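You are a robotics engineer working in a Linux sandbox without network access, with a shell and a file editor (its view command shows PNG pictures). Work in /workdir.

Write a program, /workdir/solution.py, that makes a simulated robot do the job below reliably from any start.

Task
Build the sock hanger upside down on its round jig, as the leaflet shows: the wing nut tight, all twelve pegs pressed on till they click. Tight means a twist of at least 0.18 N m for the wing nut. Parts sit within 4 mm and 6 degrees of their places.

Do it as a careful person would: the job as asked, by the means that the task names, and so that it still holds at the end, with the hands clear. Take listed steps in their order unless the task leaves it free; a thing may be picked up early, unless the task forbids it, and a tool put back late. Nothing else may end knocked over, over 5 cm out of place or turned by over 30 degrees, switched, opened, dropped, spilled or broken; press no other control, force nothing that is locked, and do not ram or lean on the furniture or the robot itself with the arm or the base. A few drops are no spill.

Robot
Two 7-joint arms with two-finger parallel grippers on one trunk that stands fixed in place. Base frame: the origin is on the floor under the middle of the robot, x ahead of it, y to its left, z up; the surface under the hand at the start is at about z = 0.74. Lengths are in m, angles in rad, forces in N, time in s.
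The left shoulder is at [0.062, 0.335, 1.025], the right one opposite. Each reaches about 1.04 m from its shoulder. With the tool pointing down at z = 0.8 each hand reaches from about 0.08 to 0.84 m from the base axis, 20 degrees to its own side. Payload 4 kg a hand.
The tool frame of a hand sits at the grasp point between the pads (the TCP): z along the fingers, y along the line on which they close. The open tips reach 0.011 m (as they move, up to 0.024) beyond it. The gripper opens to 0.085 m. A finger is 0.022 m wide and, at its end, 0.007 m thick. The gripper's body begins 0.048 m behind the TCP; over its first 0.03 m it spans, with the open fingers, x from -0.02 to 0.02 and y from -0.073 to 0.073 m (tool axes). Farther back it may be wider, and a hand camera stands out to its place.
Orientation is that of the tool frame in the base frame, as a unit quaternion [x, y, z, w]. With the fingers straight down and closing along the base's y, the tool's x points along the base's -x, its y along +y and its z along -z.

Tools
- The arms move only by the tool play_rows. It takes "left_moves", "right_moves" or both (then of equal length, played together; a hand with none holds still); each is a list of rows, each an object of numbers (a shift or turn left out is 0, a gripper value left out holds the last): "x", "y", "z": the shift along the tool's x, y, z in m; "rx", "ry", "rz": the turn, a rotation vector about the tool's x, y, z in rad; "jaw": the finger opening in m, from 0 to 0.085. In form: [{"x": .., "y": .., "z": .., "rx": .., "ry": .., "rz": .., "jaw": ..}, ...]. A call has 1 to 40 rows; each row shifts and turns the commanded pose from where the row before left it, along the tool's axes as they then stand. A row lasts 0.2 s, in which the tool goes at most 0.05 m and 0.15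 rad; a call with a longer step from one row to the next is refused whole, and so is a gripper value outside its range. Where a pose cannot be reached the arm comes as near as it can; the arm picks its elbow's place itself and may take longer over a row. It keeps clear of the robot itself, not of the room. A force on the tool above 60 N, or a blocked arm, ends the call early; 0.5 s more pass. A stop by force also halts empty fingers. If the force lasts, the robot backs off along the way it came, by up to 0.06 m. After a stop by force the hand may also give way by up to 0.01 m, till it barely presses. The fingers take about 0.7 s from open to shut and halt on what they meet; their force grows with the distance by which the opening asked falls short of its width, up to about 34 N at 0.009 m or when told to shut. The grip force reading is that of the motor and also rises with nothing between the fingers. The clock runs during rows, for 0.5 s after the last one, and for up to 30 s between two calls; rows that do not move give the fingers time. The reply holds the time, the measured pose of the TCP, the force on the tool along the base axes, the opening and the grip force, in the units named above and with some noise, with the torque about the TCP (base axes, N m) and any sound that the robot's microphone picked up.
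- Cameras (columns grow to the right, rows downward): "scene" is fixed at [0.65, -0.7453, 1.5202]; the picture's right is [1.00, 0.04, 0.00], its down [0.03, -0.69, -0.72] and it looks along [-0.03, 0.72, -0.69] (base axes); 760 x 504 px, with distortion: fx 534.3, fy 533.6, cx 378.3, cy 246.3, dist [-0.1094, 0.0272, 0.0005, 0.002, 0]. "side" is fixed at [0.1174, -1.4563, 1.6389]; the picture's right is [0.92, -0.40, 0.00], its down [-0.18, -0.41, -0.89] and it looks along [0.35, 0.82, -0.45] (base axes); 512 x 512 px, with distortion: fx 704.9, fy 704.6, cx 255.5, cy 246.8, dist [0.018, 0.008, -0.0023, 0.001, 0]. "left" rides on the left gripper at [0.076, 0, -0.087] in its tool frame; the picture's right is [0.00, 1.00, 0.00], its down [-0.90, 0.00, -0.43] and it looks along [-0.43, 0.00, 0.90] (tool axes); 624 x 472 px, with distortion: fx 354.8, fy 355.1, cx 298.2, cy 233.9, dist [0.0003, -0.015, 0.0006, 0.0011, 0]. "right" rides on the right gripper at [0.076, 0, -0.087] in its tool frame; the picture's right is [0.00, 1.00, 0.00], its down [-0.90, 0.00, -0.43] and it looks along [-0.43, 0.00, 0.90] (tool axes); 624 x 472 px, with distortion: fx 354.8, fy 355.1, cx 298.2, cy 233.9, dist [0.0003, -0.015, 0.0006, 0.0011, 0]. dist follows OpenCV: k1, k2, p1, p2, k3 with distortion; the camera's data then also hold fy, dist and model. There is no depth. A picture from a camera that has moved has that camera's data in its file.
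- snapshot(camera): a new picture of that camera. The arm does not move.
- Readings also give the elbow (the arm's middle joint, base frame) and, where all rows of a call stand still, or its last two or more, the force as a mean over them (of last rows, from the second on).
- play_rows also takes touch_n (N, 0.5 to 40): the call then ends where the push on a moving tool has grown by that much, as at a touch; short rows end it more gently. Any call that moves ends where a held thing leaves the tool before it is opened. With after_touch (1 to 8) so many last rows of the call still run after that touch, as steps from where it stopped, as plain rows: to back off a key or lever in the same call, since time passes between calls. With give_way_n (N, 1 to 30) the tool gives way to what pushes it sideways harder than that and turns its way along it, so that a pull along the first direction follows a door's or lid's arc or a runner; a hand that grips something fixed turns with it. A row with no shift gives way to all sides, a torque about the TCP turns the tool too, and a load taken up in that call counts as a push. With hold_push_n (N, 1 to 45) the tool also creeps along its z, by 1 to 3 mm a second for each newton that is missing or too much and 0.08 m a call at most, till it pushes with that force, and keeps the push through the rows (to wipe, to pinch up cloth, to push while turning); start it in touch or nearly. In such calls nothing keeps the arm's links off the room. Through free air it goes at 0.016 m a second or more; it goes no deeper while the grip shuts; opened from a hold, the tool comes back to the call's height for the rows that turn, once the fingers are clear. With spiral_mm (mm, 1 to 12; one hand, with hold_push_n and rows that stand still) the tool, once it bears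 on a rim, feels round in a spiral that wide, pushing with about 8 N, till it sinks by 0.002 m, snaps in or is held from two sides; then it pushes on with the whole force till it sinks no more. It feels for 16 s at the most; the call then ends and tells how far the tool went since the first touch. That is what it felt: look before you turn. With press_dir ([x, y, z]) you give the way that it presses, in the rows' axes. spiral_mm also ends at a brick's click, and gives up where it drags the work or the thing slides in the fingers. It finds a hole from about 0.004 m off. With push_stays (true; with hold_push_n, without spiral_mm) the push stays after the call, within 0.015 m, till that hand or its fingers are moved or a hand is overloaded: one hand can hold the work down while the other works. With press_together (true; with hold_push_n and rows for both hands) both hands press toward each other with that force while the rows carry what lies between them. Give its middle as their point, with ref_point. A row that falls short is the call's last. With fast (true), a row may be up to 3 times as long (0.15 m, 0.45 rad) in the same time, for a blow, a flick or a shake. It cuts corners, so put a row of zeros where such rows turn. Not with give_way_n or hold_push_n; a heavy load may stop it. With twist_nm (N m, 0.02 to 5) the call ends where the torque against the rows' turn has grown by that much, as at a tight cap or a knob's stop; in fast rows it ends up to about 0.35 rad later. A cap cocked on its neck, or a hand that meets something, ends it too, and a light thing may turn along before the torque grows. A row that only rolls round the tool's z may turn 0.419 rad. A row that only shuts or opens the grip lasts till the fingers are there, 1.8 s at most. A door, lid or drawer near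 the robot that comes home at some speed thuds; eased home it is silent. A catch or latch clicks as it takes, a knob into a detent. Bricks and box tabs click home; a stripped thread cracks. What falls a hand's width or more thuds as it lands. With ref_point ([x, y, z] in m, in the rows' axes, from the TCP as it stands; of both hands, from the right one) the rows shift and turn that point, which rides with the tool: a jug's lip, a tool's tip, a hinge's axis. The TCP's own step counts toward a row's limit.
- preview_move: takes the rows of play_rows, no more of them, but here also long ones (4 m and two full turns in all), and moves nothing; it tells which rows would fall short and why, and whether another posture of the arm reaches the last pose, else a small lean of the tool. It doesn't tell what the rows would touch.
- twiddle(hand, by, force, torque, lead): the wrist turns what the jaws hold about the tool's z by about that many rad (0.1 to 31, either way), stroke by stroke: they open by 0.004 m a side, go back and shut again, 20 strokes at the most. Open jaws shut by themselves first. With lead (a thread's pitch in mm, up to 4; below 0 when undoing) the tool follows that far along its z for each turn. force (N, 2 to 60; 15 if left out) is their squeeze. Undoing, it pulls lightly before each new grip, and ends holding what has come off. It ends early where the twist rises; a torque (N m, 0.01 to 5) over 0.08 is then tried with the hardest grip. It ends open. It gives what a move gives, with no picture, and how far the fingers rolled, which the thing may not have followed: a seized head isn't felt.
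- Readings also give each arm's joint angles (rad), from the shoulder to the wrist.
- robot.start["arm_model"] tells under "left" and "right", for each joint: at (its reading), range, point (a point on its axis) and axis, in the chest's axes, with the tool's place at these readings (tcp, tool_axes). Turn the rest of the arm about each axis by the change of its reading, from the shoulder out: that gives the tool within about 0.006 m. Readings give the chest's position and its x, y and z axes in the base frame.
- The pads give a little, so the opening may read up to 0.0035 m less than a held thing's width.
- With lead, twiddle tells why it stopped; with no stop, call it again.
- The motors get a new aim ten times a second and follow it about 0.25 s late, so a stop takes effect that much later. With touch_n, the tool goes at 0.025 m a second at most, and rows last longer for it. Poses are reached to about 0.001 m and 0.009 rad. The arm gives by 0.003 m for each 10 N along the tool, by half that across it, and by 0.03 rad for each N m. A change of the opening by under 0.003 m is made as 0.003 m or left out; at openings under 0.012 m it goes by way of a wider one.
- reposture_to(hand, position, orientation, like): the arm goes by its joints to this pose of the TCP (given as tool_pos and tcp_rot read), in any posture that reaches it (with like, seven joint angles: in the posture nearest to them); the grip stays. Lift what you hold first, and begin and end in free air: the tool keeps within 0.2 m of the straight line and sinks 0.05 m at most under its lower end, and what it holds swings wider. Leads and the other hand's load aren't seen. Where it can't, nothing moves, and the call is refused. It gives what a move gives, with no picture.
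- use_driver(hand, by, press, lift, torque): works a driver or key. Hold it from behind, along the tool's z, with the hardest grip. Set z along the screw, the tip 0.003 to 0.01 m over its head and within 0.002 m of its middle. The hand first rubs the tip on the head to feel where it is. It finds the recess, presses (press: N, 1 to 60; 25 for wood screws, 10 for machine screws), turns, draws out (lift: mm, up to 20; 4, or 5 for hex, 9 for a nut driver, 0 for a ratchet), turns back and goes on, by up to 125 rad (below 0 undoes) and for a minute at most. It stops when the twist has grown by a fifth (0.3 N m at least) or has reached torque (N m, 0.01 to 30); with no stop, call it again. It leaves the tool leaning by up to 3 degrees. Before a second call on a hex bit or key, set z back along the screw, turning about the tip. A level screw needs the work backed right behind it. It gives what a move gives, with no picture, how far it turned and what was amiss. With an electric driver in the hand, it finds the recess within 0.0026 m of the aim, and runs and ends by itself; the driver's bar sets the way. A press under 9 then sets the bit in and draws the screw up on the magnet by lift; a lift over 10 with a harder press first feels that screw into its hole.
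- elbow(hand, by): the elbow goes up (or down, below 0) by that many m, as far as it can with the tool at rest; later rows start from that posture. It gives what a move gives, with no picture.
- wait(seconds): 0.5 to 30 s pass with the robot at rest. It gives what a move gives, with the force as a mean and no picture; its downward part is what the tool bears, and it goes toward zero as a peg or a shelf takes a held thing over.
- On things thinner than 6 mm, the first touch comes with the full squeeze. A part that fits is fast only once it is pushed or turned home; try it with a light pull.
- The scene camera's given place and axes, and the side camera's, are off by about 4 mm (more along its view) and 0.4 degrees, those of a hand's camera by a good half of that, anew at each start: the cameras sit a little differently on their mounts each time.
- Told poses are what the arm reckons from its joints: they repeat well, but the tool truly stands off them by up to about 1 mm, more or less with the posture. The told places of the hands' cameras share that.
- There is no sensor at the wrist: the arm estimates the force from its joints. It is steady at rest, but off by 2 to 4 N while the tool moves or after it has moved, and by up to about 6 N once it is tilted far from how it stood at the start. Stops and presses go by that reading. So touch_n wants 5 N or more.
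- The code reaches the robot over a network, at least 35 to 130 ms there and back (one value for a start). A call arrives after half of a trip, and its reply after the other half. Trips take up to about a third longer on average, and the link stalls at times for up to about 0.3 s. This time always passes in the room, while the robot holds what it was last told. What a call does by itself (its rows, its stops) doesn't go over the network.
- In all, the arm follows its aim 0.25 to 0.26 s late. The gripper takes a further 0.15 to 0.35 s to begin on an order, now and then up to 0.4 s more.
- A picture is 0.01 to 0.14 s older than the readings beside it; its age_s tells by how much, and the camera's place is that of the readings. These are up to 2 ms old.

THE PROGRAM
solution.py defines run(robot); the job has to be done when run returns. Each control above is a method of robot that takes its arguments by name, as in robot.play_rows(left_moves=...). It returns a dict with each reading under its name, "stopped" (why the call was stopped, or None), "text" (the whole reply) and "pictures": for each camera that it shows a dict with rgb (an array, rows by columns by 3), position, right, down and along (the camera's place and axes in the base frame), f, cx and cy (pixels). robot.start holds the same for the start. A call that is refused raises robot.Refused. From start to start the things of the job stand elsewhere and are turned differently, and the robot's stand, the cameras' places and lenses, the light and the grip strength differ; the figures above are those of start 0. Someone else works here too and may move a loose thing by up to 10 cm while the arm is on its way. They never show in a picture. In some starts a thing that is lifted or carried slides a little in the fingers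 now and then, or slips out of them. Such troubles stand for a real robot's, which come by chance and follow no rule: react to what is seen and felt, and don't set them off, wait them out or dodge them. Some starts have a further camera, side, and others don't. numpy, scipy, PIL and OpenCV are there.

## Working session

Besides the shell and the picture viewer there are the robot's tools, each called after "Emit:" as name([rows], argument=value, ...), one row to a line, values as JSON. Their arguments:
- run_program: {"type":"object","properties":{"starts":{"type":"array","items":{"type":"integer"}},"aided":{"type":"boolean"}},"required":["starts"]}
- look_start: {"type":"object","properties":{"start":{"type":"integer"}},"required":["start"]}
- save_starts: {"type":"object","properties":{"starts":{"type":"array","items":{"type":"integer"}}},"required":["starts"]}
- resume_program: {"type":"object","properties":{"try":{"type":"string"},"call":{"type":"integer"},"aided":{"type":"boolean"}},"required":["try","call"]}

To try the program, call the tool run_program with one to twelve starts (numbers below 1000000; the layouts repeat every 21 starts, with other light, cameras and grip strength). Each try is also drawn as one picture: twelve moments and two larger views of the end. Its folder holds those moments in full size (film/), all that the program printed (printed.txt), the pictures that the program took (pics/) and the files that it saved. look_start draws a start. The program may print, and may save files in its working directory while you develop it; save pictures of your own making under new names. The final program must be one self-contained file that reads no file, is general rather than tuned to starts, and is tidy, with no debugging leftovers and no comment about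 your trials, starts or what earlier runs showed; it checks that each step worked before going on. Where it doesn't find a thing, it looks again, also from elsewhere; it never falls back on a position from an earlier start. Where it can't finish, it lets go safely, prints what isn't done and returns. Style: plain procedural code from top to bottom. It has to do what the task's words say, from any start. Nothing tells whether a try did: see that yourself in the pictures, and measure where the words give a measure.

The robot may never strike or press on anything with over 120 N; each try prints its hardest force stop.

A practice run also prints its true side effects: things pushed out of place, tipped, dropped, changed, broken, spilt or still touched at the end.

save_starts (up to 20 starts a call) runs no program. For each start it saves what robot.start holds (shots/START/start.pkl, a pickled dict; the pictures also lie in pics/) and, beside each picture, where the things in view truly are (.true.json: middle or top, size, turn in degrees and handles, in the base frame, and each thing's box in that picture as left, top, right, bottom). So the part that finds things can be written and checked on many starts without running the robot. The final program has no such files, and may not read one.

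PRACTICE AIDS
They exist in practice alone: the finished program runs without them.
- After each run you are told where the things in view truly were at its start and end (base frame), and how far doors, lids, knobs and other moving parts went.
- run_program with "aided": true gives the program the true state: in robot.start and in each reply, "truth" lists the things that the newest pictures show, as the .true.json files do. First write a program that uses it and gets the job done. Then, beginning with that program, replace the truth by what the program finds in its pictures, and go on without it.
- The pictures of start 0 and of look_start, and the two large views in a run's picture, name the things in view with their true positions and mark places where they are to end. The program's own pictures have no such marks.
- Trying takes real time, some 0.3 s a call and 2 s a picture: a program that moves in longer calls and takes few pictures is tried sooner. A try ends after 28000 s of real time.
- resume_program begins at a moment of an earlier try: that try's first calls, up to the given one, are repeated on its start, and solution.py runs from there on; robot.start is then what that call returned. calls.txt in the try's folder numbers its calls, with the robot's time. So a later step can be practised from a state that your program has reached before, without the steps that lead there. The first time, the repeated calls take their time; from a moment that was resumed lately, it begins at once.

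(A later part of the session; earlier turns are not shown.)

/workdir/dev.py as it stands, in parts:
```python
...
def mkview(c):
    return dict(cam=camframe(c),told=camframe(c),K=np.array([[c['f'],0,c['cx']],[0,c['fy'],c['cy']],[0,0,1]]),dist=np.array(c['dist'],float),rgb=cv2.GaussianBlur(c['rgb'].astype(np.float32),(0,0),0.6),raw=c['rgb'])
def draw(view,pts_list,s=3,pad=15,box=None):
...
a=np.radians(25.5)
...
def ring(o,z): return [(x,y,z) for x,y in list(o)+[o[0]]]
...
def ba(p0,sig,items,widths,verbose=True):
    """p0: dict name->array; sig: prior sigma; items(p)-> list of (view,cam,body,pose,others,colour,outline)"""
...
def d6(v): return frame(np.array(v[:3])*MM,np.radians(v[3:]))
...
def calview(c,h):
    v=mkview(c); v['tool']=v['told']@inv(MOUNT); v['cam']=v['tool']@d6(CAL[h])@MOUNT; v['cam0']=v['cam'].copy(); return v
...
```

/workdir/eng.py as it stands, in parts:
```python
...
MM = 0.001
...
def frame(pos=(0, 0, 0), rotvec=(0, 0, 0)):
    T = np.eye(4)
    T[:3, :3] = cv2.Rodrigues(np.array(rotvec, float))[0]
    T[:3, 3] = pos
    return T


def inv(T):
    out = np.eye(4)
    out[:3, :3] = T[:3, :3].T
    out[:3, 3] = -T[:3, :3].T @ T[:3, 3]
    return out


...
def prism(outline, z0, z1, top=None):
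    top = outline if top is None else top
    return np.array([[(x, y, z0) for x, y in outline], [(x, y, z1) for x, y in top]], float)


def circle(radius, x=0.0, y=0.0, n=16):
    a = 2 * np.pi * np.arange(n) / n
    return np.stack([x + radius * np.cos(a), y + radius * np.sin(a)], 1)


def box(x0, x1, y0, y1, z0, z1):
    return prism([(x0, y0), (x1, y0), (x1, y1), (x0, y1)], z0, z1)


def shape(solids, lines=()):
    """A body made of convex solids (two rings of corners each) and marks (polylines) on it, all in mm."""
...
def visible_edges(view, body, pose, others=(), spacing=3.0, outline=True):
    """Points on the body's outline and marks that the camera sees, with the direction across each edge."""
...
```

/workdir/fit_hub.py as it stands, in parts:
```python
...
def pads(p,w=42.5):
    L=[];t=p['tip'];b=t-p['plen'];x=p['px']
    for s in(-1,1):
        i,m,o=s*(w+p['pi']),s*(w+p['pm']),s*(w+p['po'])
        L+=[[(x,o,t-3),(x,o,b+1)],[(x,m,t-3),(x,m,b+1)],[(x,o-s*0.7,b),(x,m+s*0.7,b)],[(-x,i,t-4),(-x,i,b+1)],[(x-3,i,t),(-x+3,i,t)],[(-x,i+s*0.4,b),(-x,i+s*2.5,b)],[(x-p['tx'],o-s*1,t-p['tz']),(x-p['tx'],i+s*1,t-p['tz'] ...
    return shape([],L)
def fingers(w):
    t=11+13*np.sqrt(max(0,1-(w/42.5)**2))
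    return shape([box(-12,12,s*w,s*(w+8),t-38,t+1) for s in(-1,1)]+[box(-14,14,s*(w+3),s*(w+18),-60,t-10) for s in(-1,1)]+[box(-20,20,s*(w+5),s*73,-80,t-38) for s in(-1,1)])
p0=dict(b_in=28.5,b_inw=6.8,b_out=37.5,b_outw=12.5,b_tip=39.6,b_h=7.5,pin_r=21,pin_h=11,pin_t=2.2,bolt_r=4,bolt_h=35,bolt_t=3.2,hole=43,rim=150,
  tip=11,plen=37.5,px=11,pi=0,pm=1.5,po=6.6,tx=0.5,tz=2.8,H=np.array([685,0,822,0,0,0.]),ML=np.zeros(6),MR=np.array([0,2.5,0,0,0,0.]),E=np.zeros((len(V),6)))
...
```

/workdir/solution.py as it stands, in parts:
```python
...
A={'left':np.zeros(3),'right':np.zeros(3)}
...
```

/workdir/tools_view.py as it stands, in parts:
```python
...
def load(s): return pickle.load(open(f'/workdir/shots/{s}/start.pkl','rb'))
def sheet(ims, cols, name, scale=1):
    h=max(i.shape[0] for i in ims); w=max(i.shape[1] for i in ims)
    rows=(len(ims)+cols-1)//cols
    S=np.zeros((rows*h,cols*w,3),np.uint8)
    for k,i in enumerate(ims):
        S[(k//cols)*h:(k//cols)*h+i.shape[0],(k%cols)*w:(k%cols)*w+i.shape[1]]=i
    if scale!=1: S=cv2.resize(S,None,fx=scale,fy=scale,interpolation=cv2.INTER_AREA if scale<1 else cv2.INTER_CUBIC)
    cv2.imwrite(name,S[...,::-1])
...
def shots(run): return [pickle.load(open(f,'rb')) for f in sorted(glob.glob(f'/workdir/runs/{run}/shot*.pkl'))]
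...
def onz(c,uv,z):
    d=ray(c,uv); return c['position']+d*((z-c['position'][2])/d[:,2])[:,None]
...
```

View /workdir/tmp/a.png

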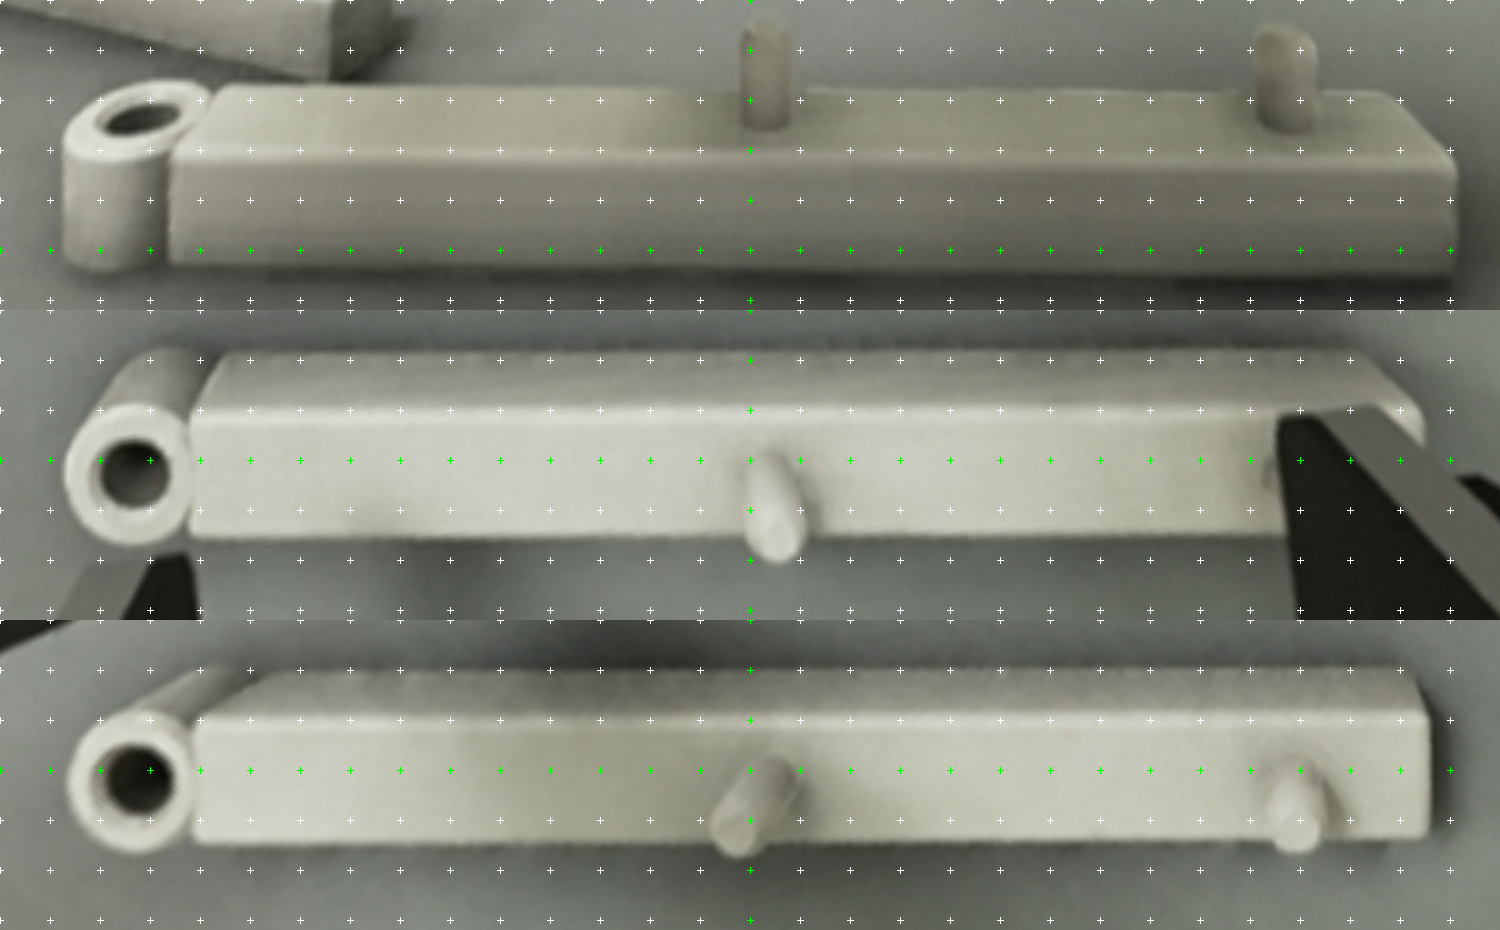

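View /workdir/tmp/b.png

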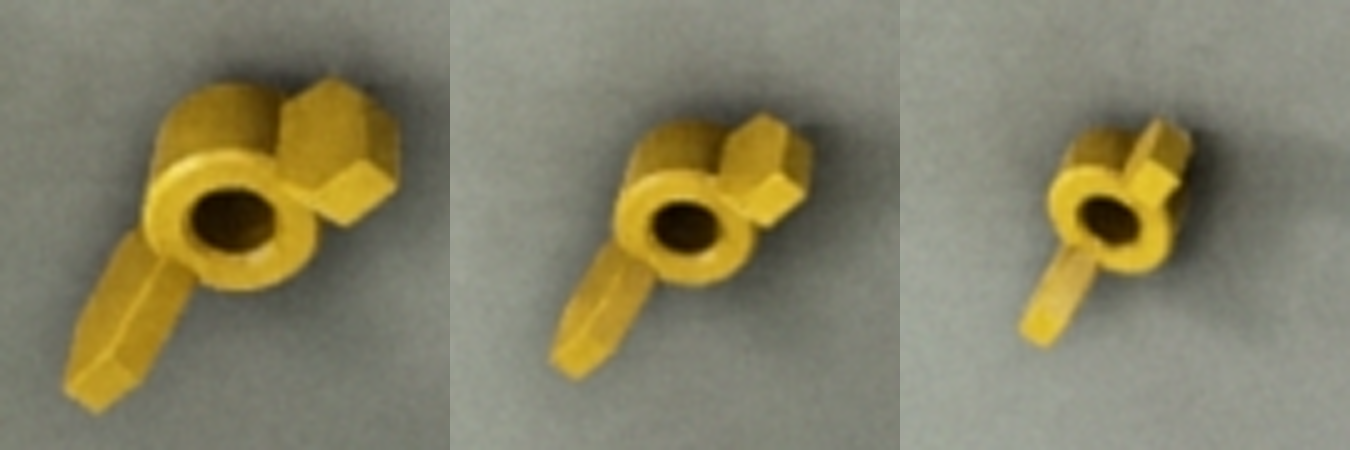

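```bash
cd /workdir; cat > fit_parts.py <<'EOF'
from dev import *
from fit_hub import fingers
import sys
np.set_printoptions(precision=2,suppress=True,linewidth=150)
C=shots('002_start0'); V=[calview(c,'right' if i<12 else 'left') for i,c in enumerate(C)]
F=fingers(42.5)
def pose(x,y,z,yaw): return frame(np.array([x,y,z])*MM,[0,0,np.radians(yaw)])
def upright(profile,y0,y1): return prism(profile,y0,y1)[...,[0,2,1]]
def run(p0,sig,mk,vs,poses,col=None,widths=[6,5,4,3,2,2,2],occl=False):
    p0['E']=np.zeros((len(vs),6)); s={k:1.0 for k in p0}; s['E']=np.array([.3,.3,.3,.05,.05,.05]); s.update(sig)
    cache={}
    def items(p):
        key=tuple(v for v in p.values() if np.ndim(v)==0)
        if key not in cache: cache.clear(); cache[key]=mk(p)
        b=cache[key]; out=[]; P=poses(p)
        for k,(i,which) in enumerate(vs):
            v=V[i]; cam=v['tool']@d6(p['E'][k])@inv(v['tool'])@v['cam0']
            if col and 'col' not in v: v['col']=col(v['rgb'])
            for j in which: out.append((v,cam,b,P[j],[(F,v['tool'],False)]+([(b,Q,True) for m,Q in enumerate(P) if m!=j] if occl else []),v['col'] if col else None,True))
        return out
    p,sd,obs=ba(p0,s,items,widths,verbose=False)
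    for k in p: print(k,np.round(p[k],2),'+-' ,np.round(sd[k],2) if np.ndim(p[k])==0 else '',end='; ')
    print(); ims=[]
    for i,_ in vs:
        L=[]
        for v,cam,b,po,o,c,ol in items(p):
            if v is V[i]: v['cam']=cam; L.append(visible_edges(v,b,po,o,spacing=2.5)['where'])
        im=draw(V[i],L,4); f=min(1,640/max(im.shape)); ims.append(cv2.resize(im,None,fx=f,fy=f,interpolation=cv2.INTER_AREA))
    return ims
def arm(p):
    sol=[prism(circle(p['eye']),0,p['eh']),box(p['x0'],p['x1'],-p['w'],p['w'],0,p['h'])]+[prism(circle(p['sr'],x,n=12),p['h'],p['sh']-1) for x in(p['s0'],p['s1'])]+[prism(circle(p['sr'],x,n=12),p['sh']-1,p['sh'],circle(p['sr']-0.8,x,n=12)) for x in(p['s0'],p['s1'])]
    return shape(sol,[ring(circle(p['hr']),p['eh']-1)])
def peg(p):
    sol=[prism(circle(p['cr']),0,p['ch']),box(-2,2,-p['st'],p['st'],p['ch'],38)]
    for s in(-1,1):
        for prof in([(p['tx']-2.4,p['tz']-0.3),(p['tx'],p['tz']),(p['wx'],p['wz']),(2,p['wz'])],[(0,p['wz']),(p['wx'],p['wz']),(p['hx'],p['hz']),(0,p['hz'])],[(0,p['hz']),(p['hx'],p['hz']),(p['px'],p['pz']-0.6),(p['px']-1.3,p['pz']),(0,p['pz']-3)]):
            sol.append(upright([(s*a,b) for a,b in prof],-p['t'],p['t']))
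    return shape(sol)
def cover(p): return shape([prism(circle(p['r'],n=48),p['z0'],p['h'])],[ring(circle(p['hr']),p['h']-1)])
def nut(p):
    sol=[prism(circle(p['r0'],n=24),0,p['h'],circle(p['r'],n=24))]
    for s in(-1,1): sol.append(upright([(s*a,b) for a,b in[(7,p['a']),(p['bx'],p['bz']),(p['cx'],p['cz']),(p['dx'],p['dz']),(p['ex'],p['dz']),(7,p['f'])]],-p['t'],p['t']))
    return shape(sol,[ring(circle(p['hr']),p['h']-0.7)])
red=lambda I:np.clip(((I[...,0]-I[...,1]*1.0)/(I[...,0]+I[...,1]+20)-0.2)/0.25,0,1)
blue=lambda I:np.clip(((I[...,2]-I[...,0])/(I[...,0]+I[...,2]+20)-0.05)/0.3,0,1)
yel=lambda I:np.clip(((I[...,1]-I[...,2])/(I[...,1]+I[...,2]+20)-0.1)/0.3,0,1)
if __name__=='__main__':
  if 'a' in sys.argv[1]:
    def ap(x,y,yaw): return [x-61*np.cos(np.radians(yaw)),y-61*np.sin(np.radians(yaw)),yaw]
    ims=run(dict(eye=7,eh=12,x0=5.3,x1=129,w=6.5,h=11.5,sr=2.6,sh=21,s0=63,s1=116,hr=3.5,z=740.,P=np.array([ap(512,276,88),ap(629,293,83),ap(686,256,86),ap(567,162,110)])),dict(P=2,z=0.2),arm,[(12,[1,2,3]),(13,[1,2]),(14,[1,2,3]),(15,[0])],lambda p:[pose(x,y,p['z'],a) for x,y,a in p['P']])
    sheet(ims,2,'tmp/a.png')
  if 'p' in sys.argv[1]:
    ims=run(dict(cr=6.6,ch=11,st=5.5,tx=11,tz=13.5,wx=6.6,wz=38,hx=7,hz=56.5,px=3,pz=68,t=6,z=750.5,P=np.array([[555+55*i,-218-48*j,90] for i in range(3) for j in range(4)],float)),dict(P=1,z=0.5),peg,[(9,range(12)),(10,range(12)),(11,[1,2])],lambda p:[pose(x,y,p['z'],a) for x,y,a in p['P']],red,occl=True)
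    sheet(ims,3,'tmp/b.png')
  if 'c' in sys.argv[1]:
    ims=run(dict(r=27,h=9,z0=0,hr=4.5,P=np.array([765.,-194])),dict(P=2,z0=2),cover,[(7,[0]),(8,[0]),(10,[0])],lambda p:[pose(*p['P'],740,0)],blue)
    for v in V: v.pop('col',0)
    from tools_view import tri
    def ray(v,uv):
        n=cv2.undistortPoints(np.array([[uv]],float),v['K'],v['dist'])[0,0]; return v['cam0'][:3,:3]@np.r_[n,1]
    d=ray(V[8],(215+233/5,295+220/5)); c=V[8]['cam0'][:3,3]; q=c+d*(0.752-c[2])/d[2]; print(q)
    ims+=run(dict(r0=9,r=9,h=12,a=3,bx=16,bz=8,cx=21,cz=17,dx=20,dz=23,ex=15,f=12,t=2.5,hr=4.2,P=np.r_[q[:2]*1000,-28]),dict(P=np.array([2,2,6]),a=2,bx=2,bz=2,cz=2,cx=2,dx=2,dz=2,ex=2,f=2),nut,[(7,[0]),(8,[0]),(2,[0])],lambda p:[pose(*p['P'][:2],740,p['P'][2])],yel,widths=[6,6,5,4,4,3,3,2,2,2])
    sheet([cv2.resize(i,None,fx=400/max(i.shape),fy=400/max(i.shape)) for i in ims],3,'tmp/c.png')
EOF
export OMP_NUM_THREADS=1; time python3 fit_parts.py apc
```

```text
eye 7.06 +- 0.07; eh 10.7 +- 0.11; x0 5.89 +- 0.21; x1 129.73 +- 0.2; w 6.27 +- 0.03; h 10.73 +- 0.07; sr 2.84 +- 0.07; sh 20.13 +- 0.12; s0 63.6 +- 0.16; s1 116.0 +- 0.2; hr 3.5 +- 1.0; z 740.43 +- 0.17; P [[512.37 213.91  88.72]
 [622.16 231.4   83.2 ]
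 [684.34 193.63  86.31]
 [588.45 102.8  109.74]] +- ; E [[ 0.32  0.11 -0.41  0.01 -0.   -0.04]
 [ 0.05  0.02  0.39 -0.01  0.04  0.01]
 [-0.21  0.19  0.21 -0.02  0.04  0.03]
 [ 0.49  0.03  0.62 -0.01  0.01  0.01]] +- ; 
cr 6.63 +- 0.04; ch 10.01 +- 0.17; st 4.73 +- 0.14; tx 11.04 +- 0.03; tz 12.63 +- 0.13; wx 6.73 +- 0.04; wz 38.26 +- 0.26; hx 7.23 +- 0.04; hz 55.27 +- 0.2; px 3.83 +- 0.05; pz 66.46 +- 0.14; t 5.68 +- 0.03; z 750.8 +- 0.27; P [[ 555.26 -218.16   90.58]
 [ 555.33 -266.16   90.01]
 [ 555.26 -314.2    90.04]
 [ 555.26 -362.18   89.99]
 [ 610.25 -218.13   90.31]
 [ 610.33 -266.15   89.97]
 [ 610.31 -314.21   90.18]
 [ 610.19 -362.16   89.81]
 [ 665.46 -217.98   90.01]
 [ 665.35 -266.17   90.59]
 [ 665.38 -314.22   89.96]
 [ 665.33 -362.29   89.48]] +- ; E [[ 0.    0.03  0.23 -0.04  0.01  0.01]
 [-0.15  0.2   0.01 -0.03 -0.01 -0.01]
 [ 0.14 -0.08 -0.25 -0.03 -0.    0.02]] +- ; 
r 26.46 +- 0.14; h 9.22 +- 0.78; z0 0.13 +- 0.91; hr 4.5 +- 1.0; P [ 764.46 -194.43] +- ; E [[-0.33  0.05 -0.28 -0.   -0.02  0.  ]
 [ 0.32 -0.04  0.3   0.    0.01 -0.  ]
 [ 0.    0.    0.    0.    0.    0.  ]] +- ; 
[ 0.83 -0.23  0.75]
r0 8.08 +- 0.22; r 8.77 +- 0.1; h 12.44 +- 0.34; a 2.4 +- 0.98; bx 16.19 +- 0.6; bz 5.58 +- 0.79; cx 21.78 +- 0.46; cz 14.1 +- 0.8; dx 20.27 +- 0.3; dz 21.8 +- 0.4; ex 14.08 +- 0.49; f 12.84 +- 1.01; t 2.24 +- 0.09; hr 4.29 +- 0.09; P [ 833.73 -235.44  -45.84] +- ; E [[-0.4  -0.24 -0.4   0.02 -0.03  0.  ]
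 [ 0.23 -0.28  0.16  0.    0.01  0.01]
 [ 0.32  0.54  0.25 -0.07  0.02  0.03]] +- ; 
real	0m4.133s
user	0m3.835s
sys	0m0.230s
```

View /workdir/tmp/c.png

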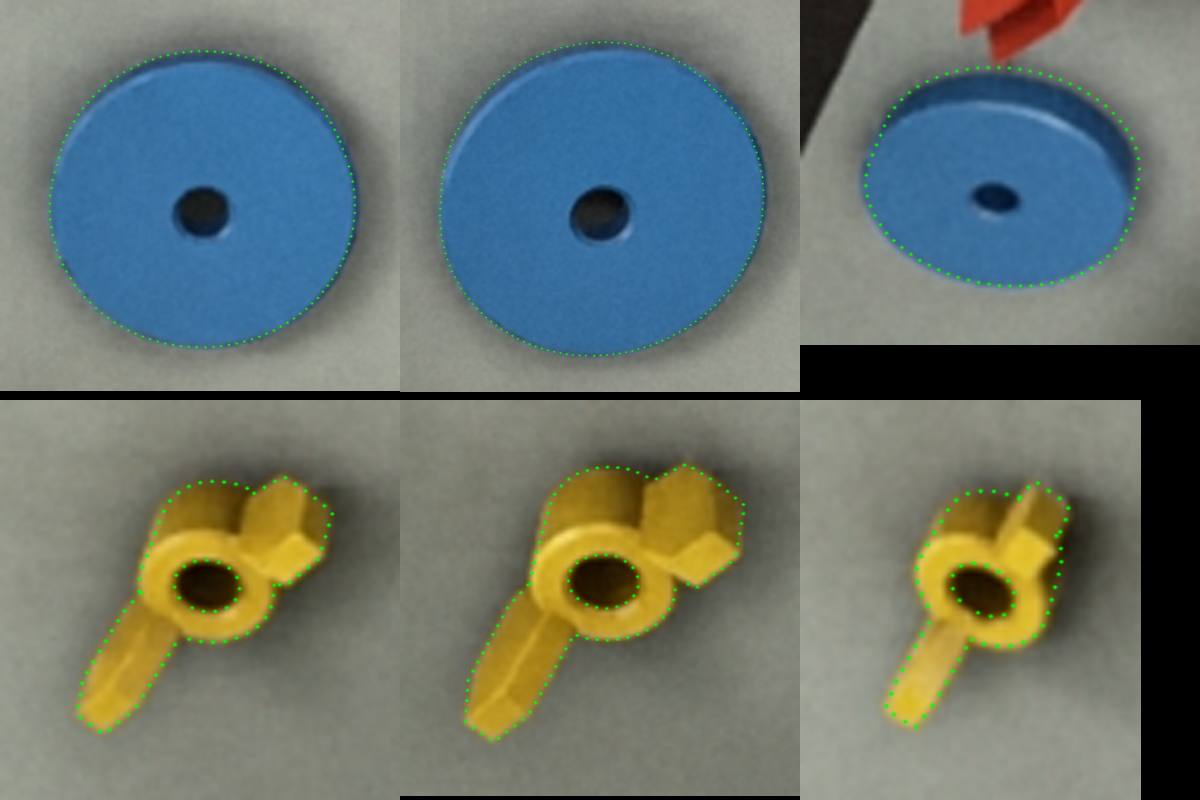

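View /workdir/tmp/b.png

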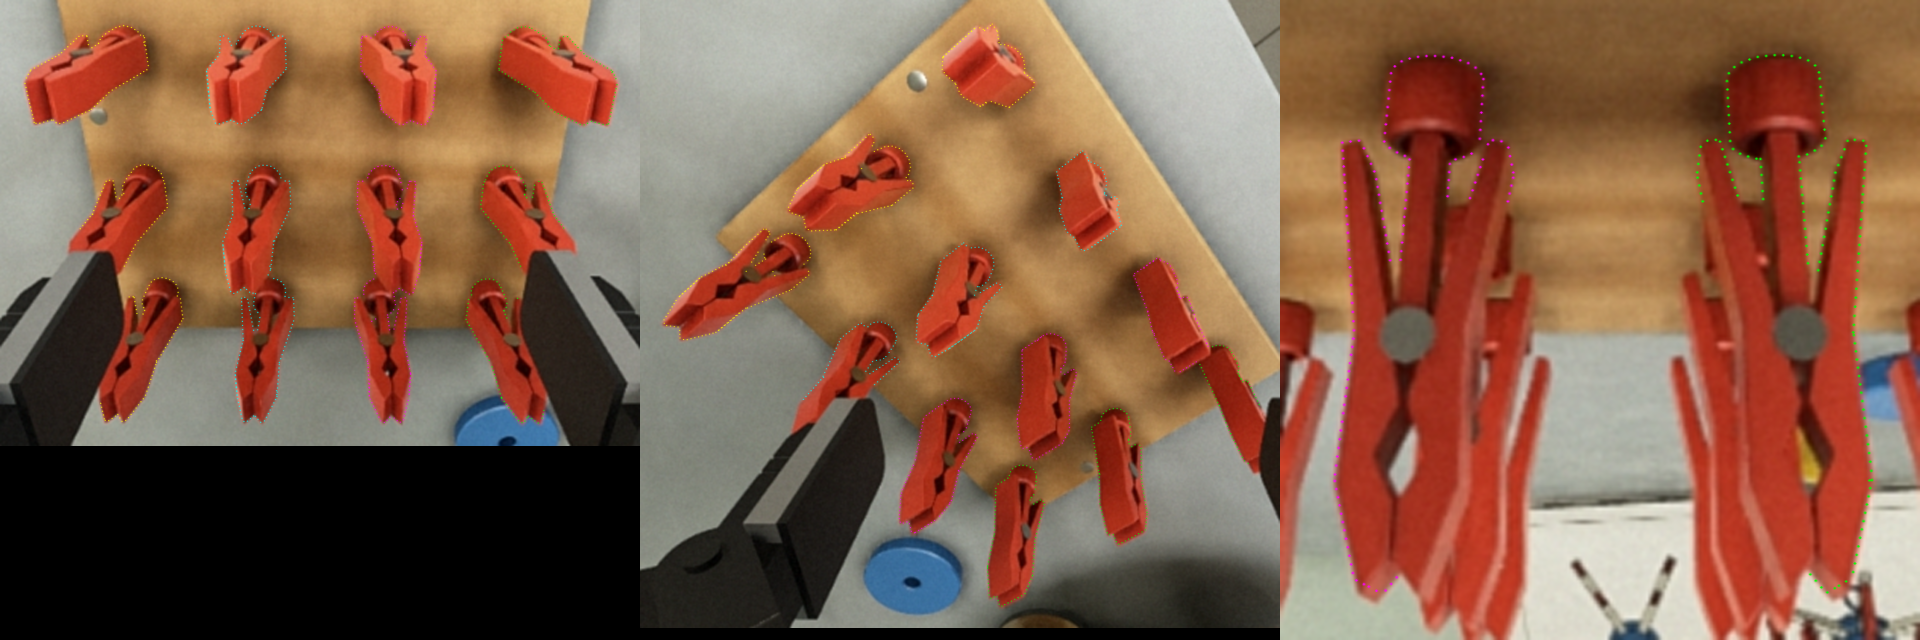

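```bash
cd /workdir; cat > fit_tip.py <<'EOF'
from dev import *
from fit_hub import pads
C=shots('003_start0')
P=dict(tip=10.8,plen=37.4,px=11,pi=0.05,pm=1.55,po=6.65,tx=0.5,tz=2.85)
for c in C:
    h=c['cam']; w=c['read'][h+'_opening']*500
    if w>42: continue
    v=calview(c,h)
    t0=10.8+np.sqrt(57.15**2-(w-5.5)**2)-np.sqrt(57.15**2-37**2)
    def items(p):
        q=dict(P); q['tip']=p['t']; return [(v,v['cam0'],pads(q,p['w']),v['tool'],[],None,False)]
    p,sd,_=ba(dict(t=t0,w=w),dict(t=2,w=1),items,[5,4,3,2,2],False); print(h,w,t0,p)
v=mkview(load(0)['pictures']['scene'])
from tools_view import onz
print(onz(load(0)['pictures']['scene'],[(340,107),(585,113),(270,503),(503,253),(610,430),(705,400)],0.74).round(3))
print(onz(load(0)['pictures']['side'],[(100,207),(268,490)],0.74).round(3))
EOF
python3 fit_tip.py
cat > lib1.py <<'EOF'
import pickle
a_=np.radians(25.5)
MOUNT=np.array([[0,-np.cos(a_),-np.sin(a_),0.0755],[1,0,0,0],[0,-np.sin(a_),np.cos(a_),-0.0872],[0,0,0,1]])
S={}; A={'left':np.zeros(3),'right':np.zeros(3)}; CMD={}
KNOWN={'time','chest position','chest axes'}|{h+'_'+k for h in('left','right') for k in('tool_pos','tcp_rot','force','moment','opening','finger_force','joint angles','elbow','mean force')}
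def note(r):
    for h in('left','right'):
        if h+'_tool_pos' in r:
            S[h]=frame(r[h+'_tool_pos'],Rot.from_quat(r[h+'_tcp_rot']).as_rotvec()); S['last']=r
            CMD.setdefault(h,S[h])
    return r
def tp(p,a):
    T=np.eye(4); a=np.radians(list(a)+[0]*(3-len(a))); T[:3,:3]=Rot.from_euler('ZYX',[a[0],-a[1],a[2]]).as_matrix()@np.diag([-1.,1,-1]); T[:3,3]=p; return T
def ang(T,near):
    e=np.degrees(Rot.from_matrix(T[:3,:3]@np.diag([-1.,1,-1])).as_euler('ZYX'))*[1,-1,1]; e[0]+=360*round((near-e[0])/360); return e
def row(T0,T1,jaw=None):
    D=inv(T0)@T1; r=dict(zip(('x','y','z','rx','ry','rz'),map(float,np.r_[D[:3,3],Rot.from_matrix(D[:3,:3]).as_rotvec()])))
    if jaw is not None:r['jaw']=float(jaw)
    return r
def show(h,r,tag=''):
    print(tag,h[0],np.round(S[h][:3,3]*1000,1),np.round(ang(S[h],A[h][0]),1),'F',r[h+'_force'],'M',r[h+'_moment'],'open',r[h+'_opening'],r[h+'_finger_force'],'j7',r[h+'_joint angles'][6],r['stopped'],'t',r['time'],[l for l in r['text'].split('\n') if l.split(':')[0] not in KNOWN and 'joints allow' not in l])
def go(robot,h,p,a=None,jaw=None,step=0.04,still=0,tag='',**kw):
    p0=CMD[h][:3,3]; p=np.array(p,float); a0=ang(CMD[h],A[h][0])
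    a=A[h] if a is None else np.array(list(a)+[0]*(3-len(a)),float)
    n=int(max(1,np.ceil(np.linalg.norm(p-p0)/step),np.ceil(np.linalg.norm(np.radians(a-a0))/0.12)))
    P=[tp(p0+(p-p0)*i/n,a0+(a-a0)*i/n) for i in range(n+1)]
    rows=[row(P[i],P[i+1],jaw) for i in range(n)]+[{'x':0.0}]*still
    for i in range(0,len(rows),40):
        r=note(robot.play_rows(**{h+'_moves':rows[i:i+40]},**kw))
    A[h]=a; CMD[h]=P[-1]
    if r['stopped'] or 'hold_push_n' in kw or np.linalg.norm(S[h][:3,3]-p)>0.003: CMD[h]=S[h]; A[h]=ang(S[h],a[0]) if 'twist_nm' in kw else a
    show(h,r,tag+str(np.round(p*1000,1)))
    return r
def jaw(robot,h,w):
    r=note(robot.play_rows(**{h+'_moves':[{'jaw':w}]})); show(h,r,'jaw'); return r
N=[0]
def snap(robot,c,tag=''):
    r=robot.snapshot(camera=c)
    d=dict(r['pictures'][c]); d['read']={k:v for k,v in S['last'].items() if k!='pictures'}; d['cam']=c
    pickle.dump(d,open(f'shot_{N[0]:02d}_{tag}.pkl','wb')); N[0]+=1
    return d
def tip(w): return (10.8+np.sqrt(57.15**2-(w*500-5.5)**2)-np.sqrt(57.15**2-37**2))*MM
def hz(deg): return np.array([np.cos(np.radians(deg)),np.sin(np.radians(deg)),0])
Z=np.array([0,0,1.]); HUB=np.array([0.6853,-0.0004,0.8225])
def tcp_for(point,a,w,lift=0.002):
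    """TCP so that the middle of the tips is over point and the lowest corner is lift above it"""
    R=tp([0,0,0],a)[:3,:3]; t=abs(np.radians(a[1]))
    return np.array(point)+Z*(lift+0.0085*np.sin(t))-R[:,2]*tip(w)
EOF
cat eng.py lib1.py > solution.py; cat >> solution.py <<'EOF'
def run(robot):
    note(robot.start)
    go(robot,'right',[0.40,-0.40,1.1],[-90,0])
    h='left'
    for eye,yaw,t,th in [([0.51237,0.21391,0.74],88.7,20,330),([0.62216,0.2314,0.74],83.2,-10,210)]:
        g=np.array(eye)+0.05*hz(yaw); a=[yaw,t]; p=tcp_for(g,a,0.0125)
        go(robot,h,p+Z*0.2,a,jaw=0.032)
        go(robot,h,p+Z*0.05,a); snap(robot,h,'pre')
        go(robot,h,p+Z*0.012,a); go(robot,h,p,a,step=0.003,touch_n=6)
        jaw(robot,h,0); snap(robot,h,'held')
        go(robot,h,p+Z*0.14,a); snap(robot,h,'held')
        a=[th,t]; q=tcp_for(HUB+0.071*hz(th),a,0.0125)
        go(robot,h,[0.55,0.2,0.92],a)
        go(robot,h,q+Z*0.06,a); go(robot,h,q+Z*0.018,a); snap(robot,h,'hover'); snap(robot,'scene')
        go(robot,h,q+Z*0.013,a)
        go(robot,h,q-Z*0.004,a,step=0.002,touch_n=8); snap(robot,h,'down')
        go(robot,h,q-Z*0.006,a,step=0.002,touch_n=15)
        jaw(robot,h,0.03); snap(robot,h,'open')
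        go(robot,h,q+Z*0.06,a); snap(robot,h,'after')
        go(robot,h,[0.55,0.2,0.95],a)
EOF
```

```text
right 20.150000000000002 22.484414038442324 {'t': np.float64(22.29739801534973), 'w': np.float64(20.322325953329887)}
right 6.8500000000000005 24.37808315307977 {'t': np.float64(24.202383882631132), 'w': np.float64(6.801031601406108)}
right 0.0 24.12876019685814 {'t': np.float64(23.792410703906956), 'w': np.float64(-0.869187974463084)}
right 29.95 18.89981405997993 {'t': np.float64(18.80995473524699), 'w': np.float64(30.028333908951808)}
left 20.0 22.523976895191197 {'t': np.float64(22.476908855182348), 'w': np.float64(20.053616486483342)}
left 7.0 24.37434182915949 {'t': np.float64(24.332983020569568), 'w': np.float64(7.060325968216514)}
left 0.0 24.12876019685814 {'t': np.float64(23.97494030323758), 'w': np.float64(-0.9198152486260756)}
left 29.95 18.89981405997993 {'t': np.float64(18.959150206820254), 'w': np.float64(29.965893102802088)}
[[ 0.48  0.67  0.74]
 [ 1.2   0.68  0.74]
 [ 0.48 -0.47  0.74]
 [ 0.88  0.07  0.74]
 [ 1.   -0.33  0.74]
 [ 1.18 -0.28  0.74]]
[[ 0.48  0.66  0.74]
 [ 0.48 -0.65  0.74]]
```

Emit:
run_program(starts=[0])

```text
start 0: the program ran to its end; ended at 69 s after 47 calls; force stops 0; side effects: none; picture: runs/004_start0/film.png
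truly, at the start (base frame, m): hanger arm middle [0.512, 0.276, 0.75], turned 88.0 degrees; hanger arm middle [0.567, 0.162, 0.75], turned 110.0 degrees; hanger arm middle [0.628, 0.293, 0.75], turned 83.0 degrees; hanger arm middle [0.686, 0.256, 0.75], turned 86.0 degrees; hanger arm middle [0.845, 0.206, 0.75], turned 98.0 degrees; hanger arm middle [0.788, 0.226, 0.75], turned 87.0 degrees; hub cover middle [0.765, -0.194, 0.744], turned -100.0 degrees; hanger peg middle [0.555, -0.218, 0.784], turned -90.0 degrees; hanger peg middle [0.555, -0.266, 0.784], turned -90.0 degrees; hanger peg middle [0.555, -0.314, 0.784], turned -90.0 degrees; hanger peg middle [0.555, -0.362, 0.784], turned -90.0 degrees; hanger peg middle [0.61, -0.218, 0.784], turned -90.0 degrees; hanger peg middle [0.61, -0.266, 0.784], turned -90.0 degrees; hanger peg middle [0.61, -0.314, 0.784], turned -90.0 degrees; hanger peg middle [0.61, -0.362, 0.784], turned -90.0 degrees; hanger peg middle [0.665, -0.218, 0.784], turned -90.0 degrees
truly, at the end (base frame, m): hanger arm middle [0.757, -0.041, 0.832], turned -30.0 degrees; hanger arm middle [0.567, 0.162, 0.75], turned 110.0 degrees; hanger arm middle [0.615, -0.041, 0.832], turned -150.0 degrees; hanger arm middle [0.686, 0.256, 0.75], turned 86.0 degrees; hanger arm middle [0.845, 0.206, 0.75], turned 98.0 degrees; hanger arm middle [0.788, 0.226, 0.75], turned 87.0 degrees; hub cover middle [0.765, -0.194, 0.744], turned -100.0 degrees; hanger peg middle [0.555, -0.218, 0.784], turned -90.0 degrees; hanger peg middle [0.555, -0.266, 0.784], turned -90.0 degrees; hanger peg middle [0.555, -0.314, 0.784], turned -90.0 degrees; hanger peg middle [0.555, -0.362, 0.784], turned -90.0 degrees; hanger peg middle [0.61, -0.218,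 0.784], turned -90.0 degrees; hanger peg middle [0.61, -0.266, 0.784], turned -90.0 degrees; hanger peg middle [0.61, -0.314, 0.784], turned -90.0 degrees; hanger peg middle [0.61, -0.362, 0.784], turned -90.0 degrees; hanger peg middle [0.665, -0.218, 0.784], turned -90.0 degrees
 t 32.0 []
[739.6 -31.7 910.3] l [739.6 -30.8 905.6] [ 3.30e+02  1.93e+01 -1.00e-01] F [0.2, 0.5, 0.0] M [-0.3, 0.11, -0.07] open 0.0301 0.1 j7 -2.789 None t 33.3 []
[550. 200. 950.] l [549.7 199.7 950.5] [3.298e+02 1.990e+01 2.000e-01] F [2.4, 0.8, 1.5] M [-0.23, 0.6, -0.07] open 0.0301 0.1 j7 -2.175 None t 35.8 []
[628.6 285.3 967.5] l [628.7 284.5 969.1] [83.  -9.7  0.1] F [-0.2, 0.8, 2.4] M [-0.11, 0.12, -0.03] open 0.0328 0.1 j7 1.689 None t 43.8 []
[628.6 285.3 817.5] l [629.5 285.4 819.4] [83.2 -9.8  0.2] F [1.3, 1.7, 1.9] M [-0.43, 0.28, -0.08] open 0.0328 0.0 j7 1.747 None t 45.2 []
[628.6 285.3 779.5] l [629.1 284.6 781.3] [83.2 -9.7  0.2] F [1.1, 2.1, 1.0] M [-0.47, 0.07, -0.22] open 0.0328 0.0 j7 1.754 None t 46.1 []
[628.6 285.3 767.5] l [629.  284.9 768.5] [83.2 -9.8  0.2] F [1.4, 0.2, 1.9] M [-0.14, 0.24, -0.13] open 0.0328 0.1 j7 1.758 None t 47.7 []
jaw l [629.  284.9 768.5] [83.2 -9.8  0.2] F [1.6, 0.3, 2.5] M [-0.16, 0.25, -0.13] open 0.0131 33.6 j7 1.758 None t 49.1 []
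[628.6 285.3 907.5] l [628.4 284.7 909. ] [83.2 -9.8  0.2] F [0.6, -0.1, 1.7] M [-0.2, 0.27, -0.1] open 0.0131 34.0 j7 1.717 None t 50.8 []
[550. 200. 920.] l [550.1 199.6 921.9] [209.6 -10.4  -0.3] F [0.5, 1.0, 0.1] M [-0.3, 0.12, -0.15] open 0.0128 34.1 j7 -0.609 None t 55.3 []
[620.1 -38.  910. ] l [620.1 -38.8 910.1] [ 2.096e+02 -1.010e+01 -2.000e-01] F [0.7, 1.1, -0.2] M [-0.37, 0.32, -0.1] open 0.0128 33.8 j7 -0.993 None t 57.3 []
[620.1 -38.  868. ] l [619.9 -38.5 867.7] [ 2.097e+02 -1.010e+01 -1.000e-01] F [0.6, 1.5, 1.4] M [-0.46, 0.29, -0.25] open 0.0128 33.2 j7 -0.972 None t 58.3 []
[620.1 -38.  863. ] l [620.3 -38.7 863.3] [ 2.097e+02 -1.010e+01 -1.000e-01] F [1.3, 0.7, 1.0] M [-0.3, 0.4, -0.04] open 0.0128 33.2 j7 -0.972 None t 59.4 []
[620.1 -38.  846. ] l [620.4 -38.6 850.2] [ 2.097e+02 -9.700e+00  2.000e-01] F [-3.1, 1.4, 5.9] M [-0.44, -0.09, -0.01] open 0.0128 33.4 j7 -0.965 None t 61.9 []
[620.1 -38.  844. ] l [620.6 -38.7 850.1] [210.1 -10.    0.3] F [-4.2, 2.7, 13.3] M [-0.55, 0.19, -0.07] open 0.0128 33.5 j7 -0.972 None t 63.4 []
jaw l [620.6 -38.6 850.1] [210.1 -10.    0.3] F [-2.0, 1.7, 1.1] M [-0.45, -0.25, 0.0] open 0.0301 0.2 j7 -0.974 None t 65.3 []
[620.1 -38.  910. ] l [619.1 -37.3 899.3] [210.3 -10.5  -0.6] F [0.4, 1.4, 0.0] M [-0.32, 0.34, -0.08] open 0.0301 0.1 j7 -0.995 None t 66.4 []
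[550. 200. 950.] l [552.3 199.1 950.2] [ 2.098e+02 -9.900e+00  1.000e-01] F [1.5, 2.0, 0.7] M [-0.53, 0.32, -0.03] open 0.0301 0.1 j7 -0.607 None t 69.2 []
```

```bash
cd /workdir; head -14 runs/004_start0/printed.txt; python3 -c "
from tools_view import *
C=shots('004_start0')
sheet([C[i]['rgb'] for i in (0,2,3,5,11,14)],3,'tmp/a.png',0.9)
sheet([C[4]['rgb'][100:330,250:560],C[12]['rgb'][100:330,250:560]],2,'tmp/b.png',2)
"
```

```text
[ 400. -400. 1100.] r [ 399.8 -400.5 1099.6] [-90.2  -0.1   0.1] F [0.3, 0.0, 0.5] M [0.04, 0.12, 0.08] open 0.0851 0.1 j7 1.733 None t 3.4 []
[513.3 255.6 967.8] l [512.9 255.8 967.9] [88.9 20.1 -0.2] F [0.0, 0.4, 0.5] M [-0.24, 0.22, -0.15] open 0.0317 0.2 j7 1.098 None t 6.8 []
[513.3 255.6 817.8] l [513.  256.3 818.1] [88.6 20.2  0.2] F [-0.2, 0.8, 2.0] M [-0.33, 0.03, -0.13] open 0.0317 0.1 j7 0.974 None t 8.2 []
[513.3 255.6 779.8] l [513.4 256.2 779.6] [88.7 20.2  0.1] F [-0.4, -0.3, 2.2] M [-0.19, -0.02, -0.15] open 0.0317 0.0 j7 0.937 None t 9.1 []
[513.3 255.6 767.8] l [513.6 255.9 767.5] [88.6 20.   0.1] F [-0.2, -0.7, 0.5] M [-0.03, 0.15, -0.19] open 0.0317 0.0 j7 0.927 None t 10.8 []
jaw l [513.6 255.9 767.7] [88.6 20.   0.1] F [0.0, -0.6, 0.7] M [-0.06, 0.16, -0.18] open 0.0128 34.1 j7 0.927 None t 12.2 []
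[513.3 255.6 907.8] l [512.8 256.9 908.6] [88.6 20.1  0.2] F [0.6, 0.3, 1.6] M [-0.44, 0.14, -0.29] open 0.0128 33.7 j7 1.049 None t 13.7 []
[550. 200. 920.] l [550.  200.2 920.3] [ 3.3e+02  2.0e+01 -1.0e-01] F [0.5, 2.9, 1.8] M [-0.5, 0.43, -0.18] open 0.0128 34.0 j7 -2.079 None t 21.7 []
[739.6 -31.7 910.3] l [740.2 -30.6 909.6] [ 3.3e+02  2.0e+01 -3.0e-01] F [0.7, 2.4, 0.1] M [-0.37, 0.18, -0.12] open 0.0128 33.7 j7 -2.772 None t 24.1 []
[739.6 -31.7 868.3] l [739.5 -30.6 868.3] [ 3.3e+02  2.0e+01 -3.0e-01] F [0.1, 1.8, 1.5] M [-0.31, 0.36, -0.23] open 0.0128 34.1 j7 -2.731 None t 25.1 []
[739.6 -31.7 863.3] l [739.8 -30.4 862.8] [ 3.3e+02  2.0e+01 -1.0e-01] F [-0.1, 3.1, 2.1] M [-0.53, 0.3, -0.29] open 0.0128 33.3 j7 -2.728 None t 26.1 []
[739.6 -31.7 846.3] l [740.1 -30.5 859.7] [ 3.299e+02  1.970e+01 -2.000e-01] F [0.5, 1.1, 0.6] M [-0.17, 0.15, -0.27] open 0.0128 34.2 j7 -2.731 stopped in row 7 (left hand): the force on the tool changed by as much as was asked; the commanded pose now lies on the row's line, as far along as the tool got t 28.1 ["stopped in row 7 (left hand): the force on the tool changed by as much as was asked; the commanded pose now lies on the row's line, as far along as the tool got"]
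[739.6 -31.7 844.3] l [740.  -33.2 849.4] [3.303e+02 2.090e+01 2.000e-01] F [1.7, 0.8, 7.7] M [-0.19, 0.72, -0.31] open 0.0128 33.9 j7 -2.719 None t 30.4 []
jaw l [739.8 -33.4 849.3] [3.303e+02 2.080e+01 2.000e-01] F [0.9, 1.6, 0.7] M [-0.31, 0.33, -0.17] open 0.0301 0.1 j7 -2.719 None t 32.0 []
```

View /workdir/tmp/a.png

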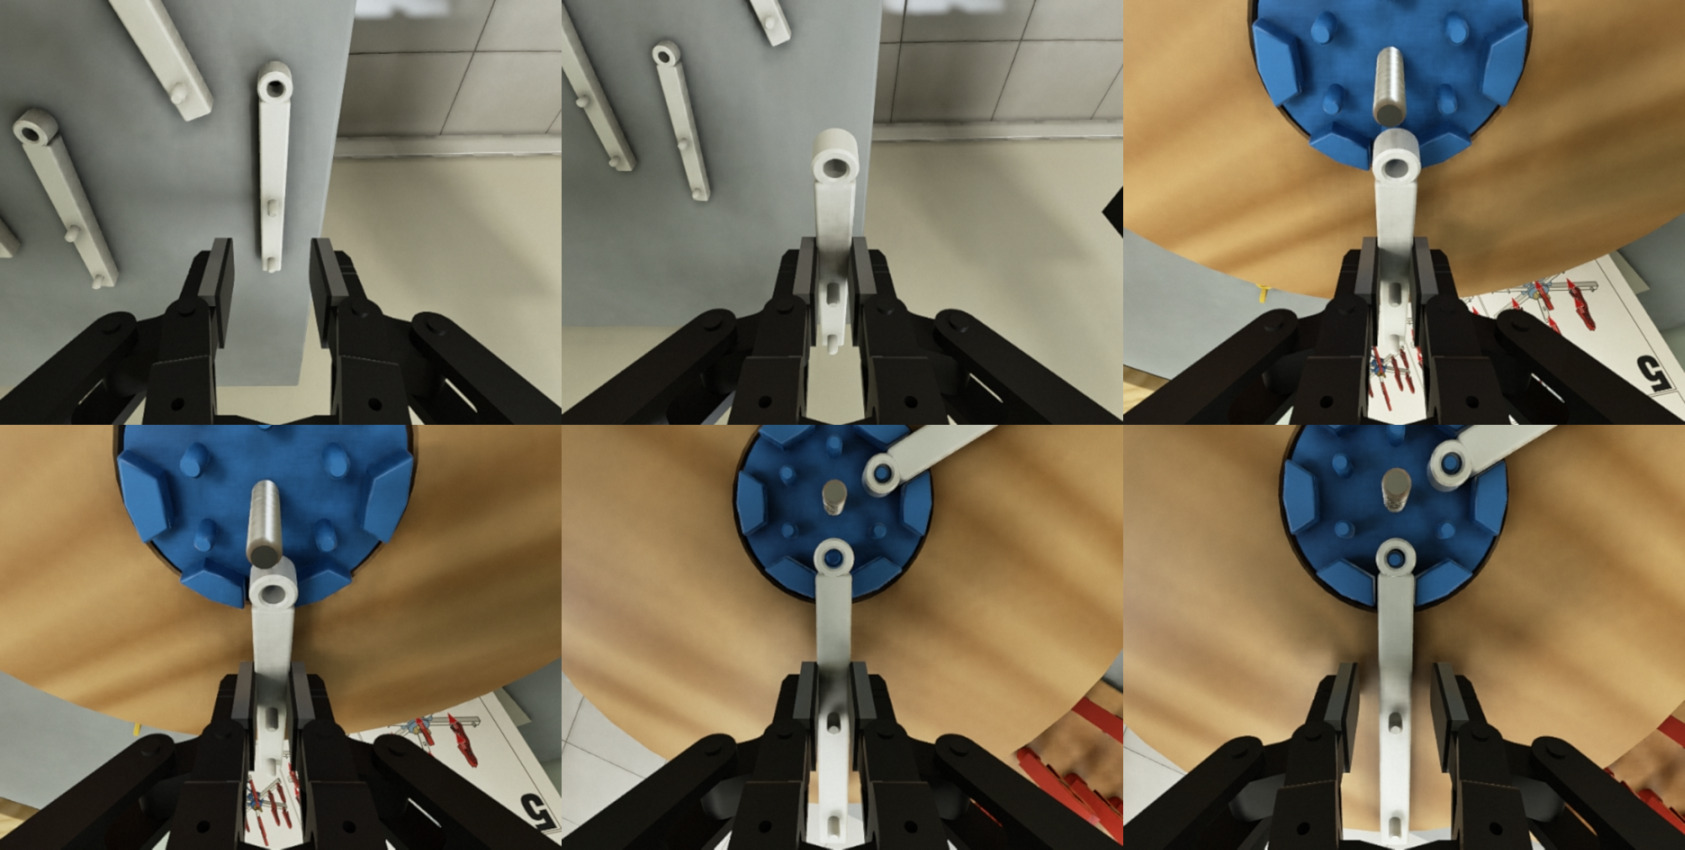

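View /workdir/tmp/b.png

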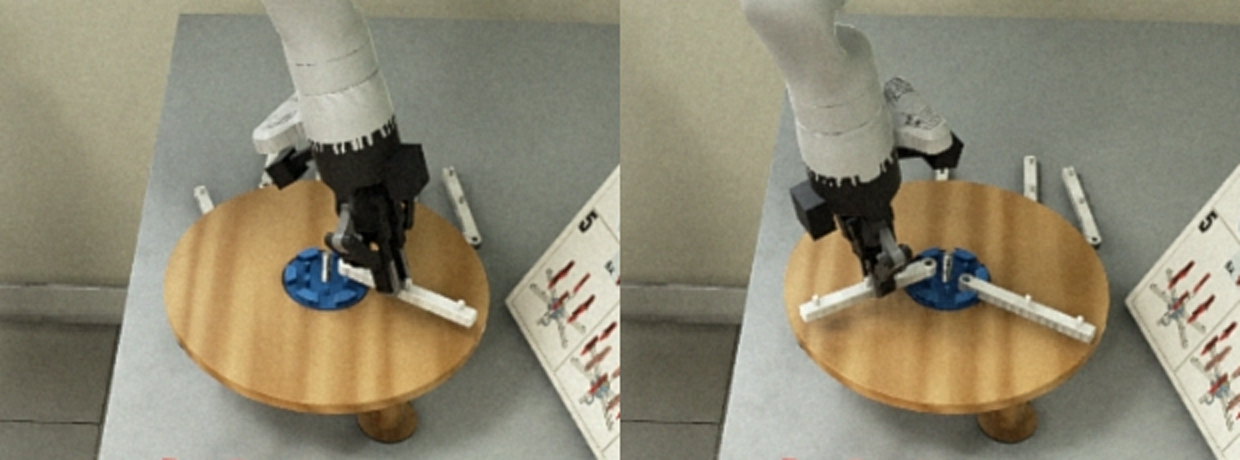

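```bash
cd /workdir; cat eng.py lib1.py > solution.py; cat >> solution.py <<'EOF'
def run(robot):
    np.set_printoptions(suppress=True)
    note(robot.start)
    go(robot,'left',[0.55,0.15,1.0],[0+20,0],jaw=0.03)
    go(robot,'right',[0.40,-0.30,1.05],[-200,0])
    go(robot,'right',[0.60,-0.05,1.10],[-250,64.5],still=3)
    snap(robot,'right')
    go(robot,'left',[0.55,0.15,1.0],[110,0],still=3)
    snap(robot,'right')
    jaw(robot,'left',0.07)
    snap(robot,'right')
    go(robot,'right',[0.40,-0.30,1.05],[-200,0])
    go(robot,'right',[0.40,-0.40,1.1],[-30,0])
    h='left'
    # stud pinch of the far arm
    g=np.array([0.845,0.206,0.751])+0.002*hz(98); a=[8,20]; p=tcp_for(g,a,0.005,0.0005)
    go(robot,h,p+Z*0.15,a,jaw=0.025); go(robot,h,p+Z*0.03,a,still=2); snap(robot,h)
    go(robot,h,p+Z*0.01,a); go(robot,h,p,a,step=0.003,touch_n=6); jaw(robot,h,0); snap(robot,h)
    go(robot,h,p+Z*0.03,a,still=2); snap(robot,h)
    go(robot,h,p+Z*0.03+[-0.1,0.1,0],a,still=2); snap(robot,h)
    go(robot,h,p+Z*0.001+[-0.1,0.1,0],a,step=0.01); jaw(robot,h,0.025)
    go(robot,h,p+Z*0.15+[-0.1,0.1,0],a)
    go(robot,h,[0.4,0.4,1.1],[90,0])
    # top press drag of the cover
    h='right'
    g=np.array([0.7645,-0.1944,0.749]); a=[-120,-15]; p=tcp_for(g,a,0.0,0.0)
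    go(robot,h,p+Z*0.15,a,jaw=0.0); go(robot,h,p+Z*0.03,a,still=2); snap(robot,h)
    go(robot,h,p+Z*0.006,a); go(robot,h,p-Z*0.004,a,step=0.002,touch_n=6); snap(robot,h)
    q=CMD[h][:3,3]
    go(robot,h,q+[-0.01,-0.08,0],a,step=0.008,still=2); snap(robot,h)
    go(robot,h,q+[-0.01,-0.08,0.05],a,still=2); snap(robot,h)
EOF
```

```text
(no output)
```

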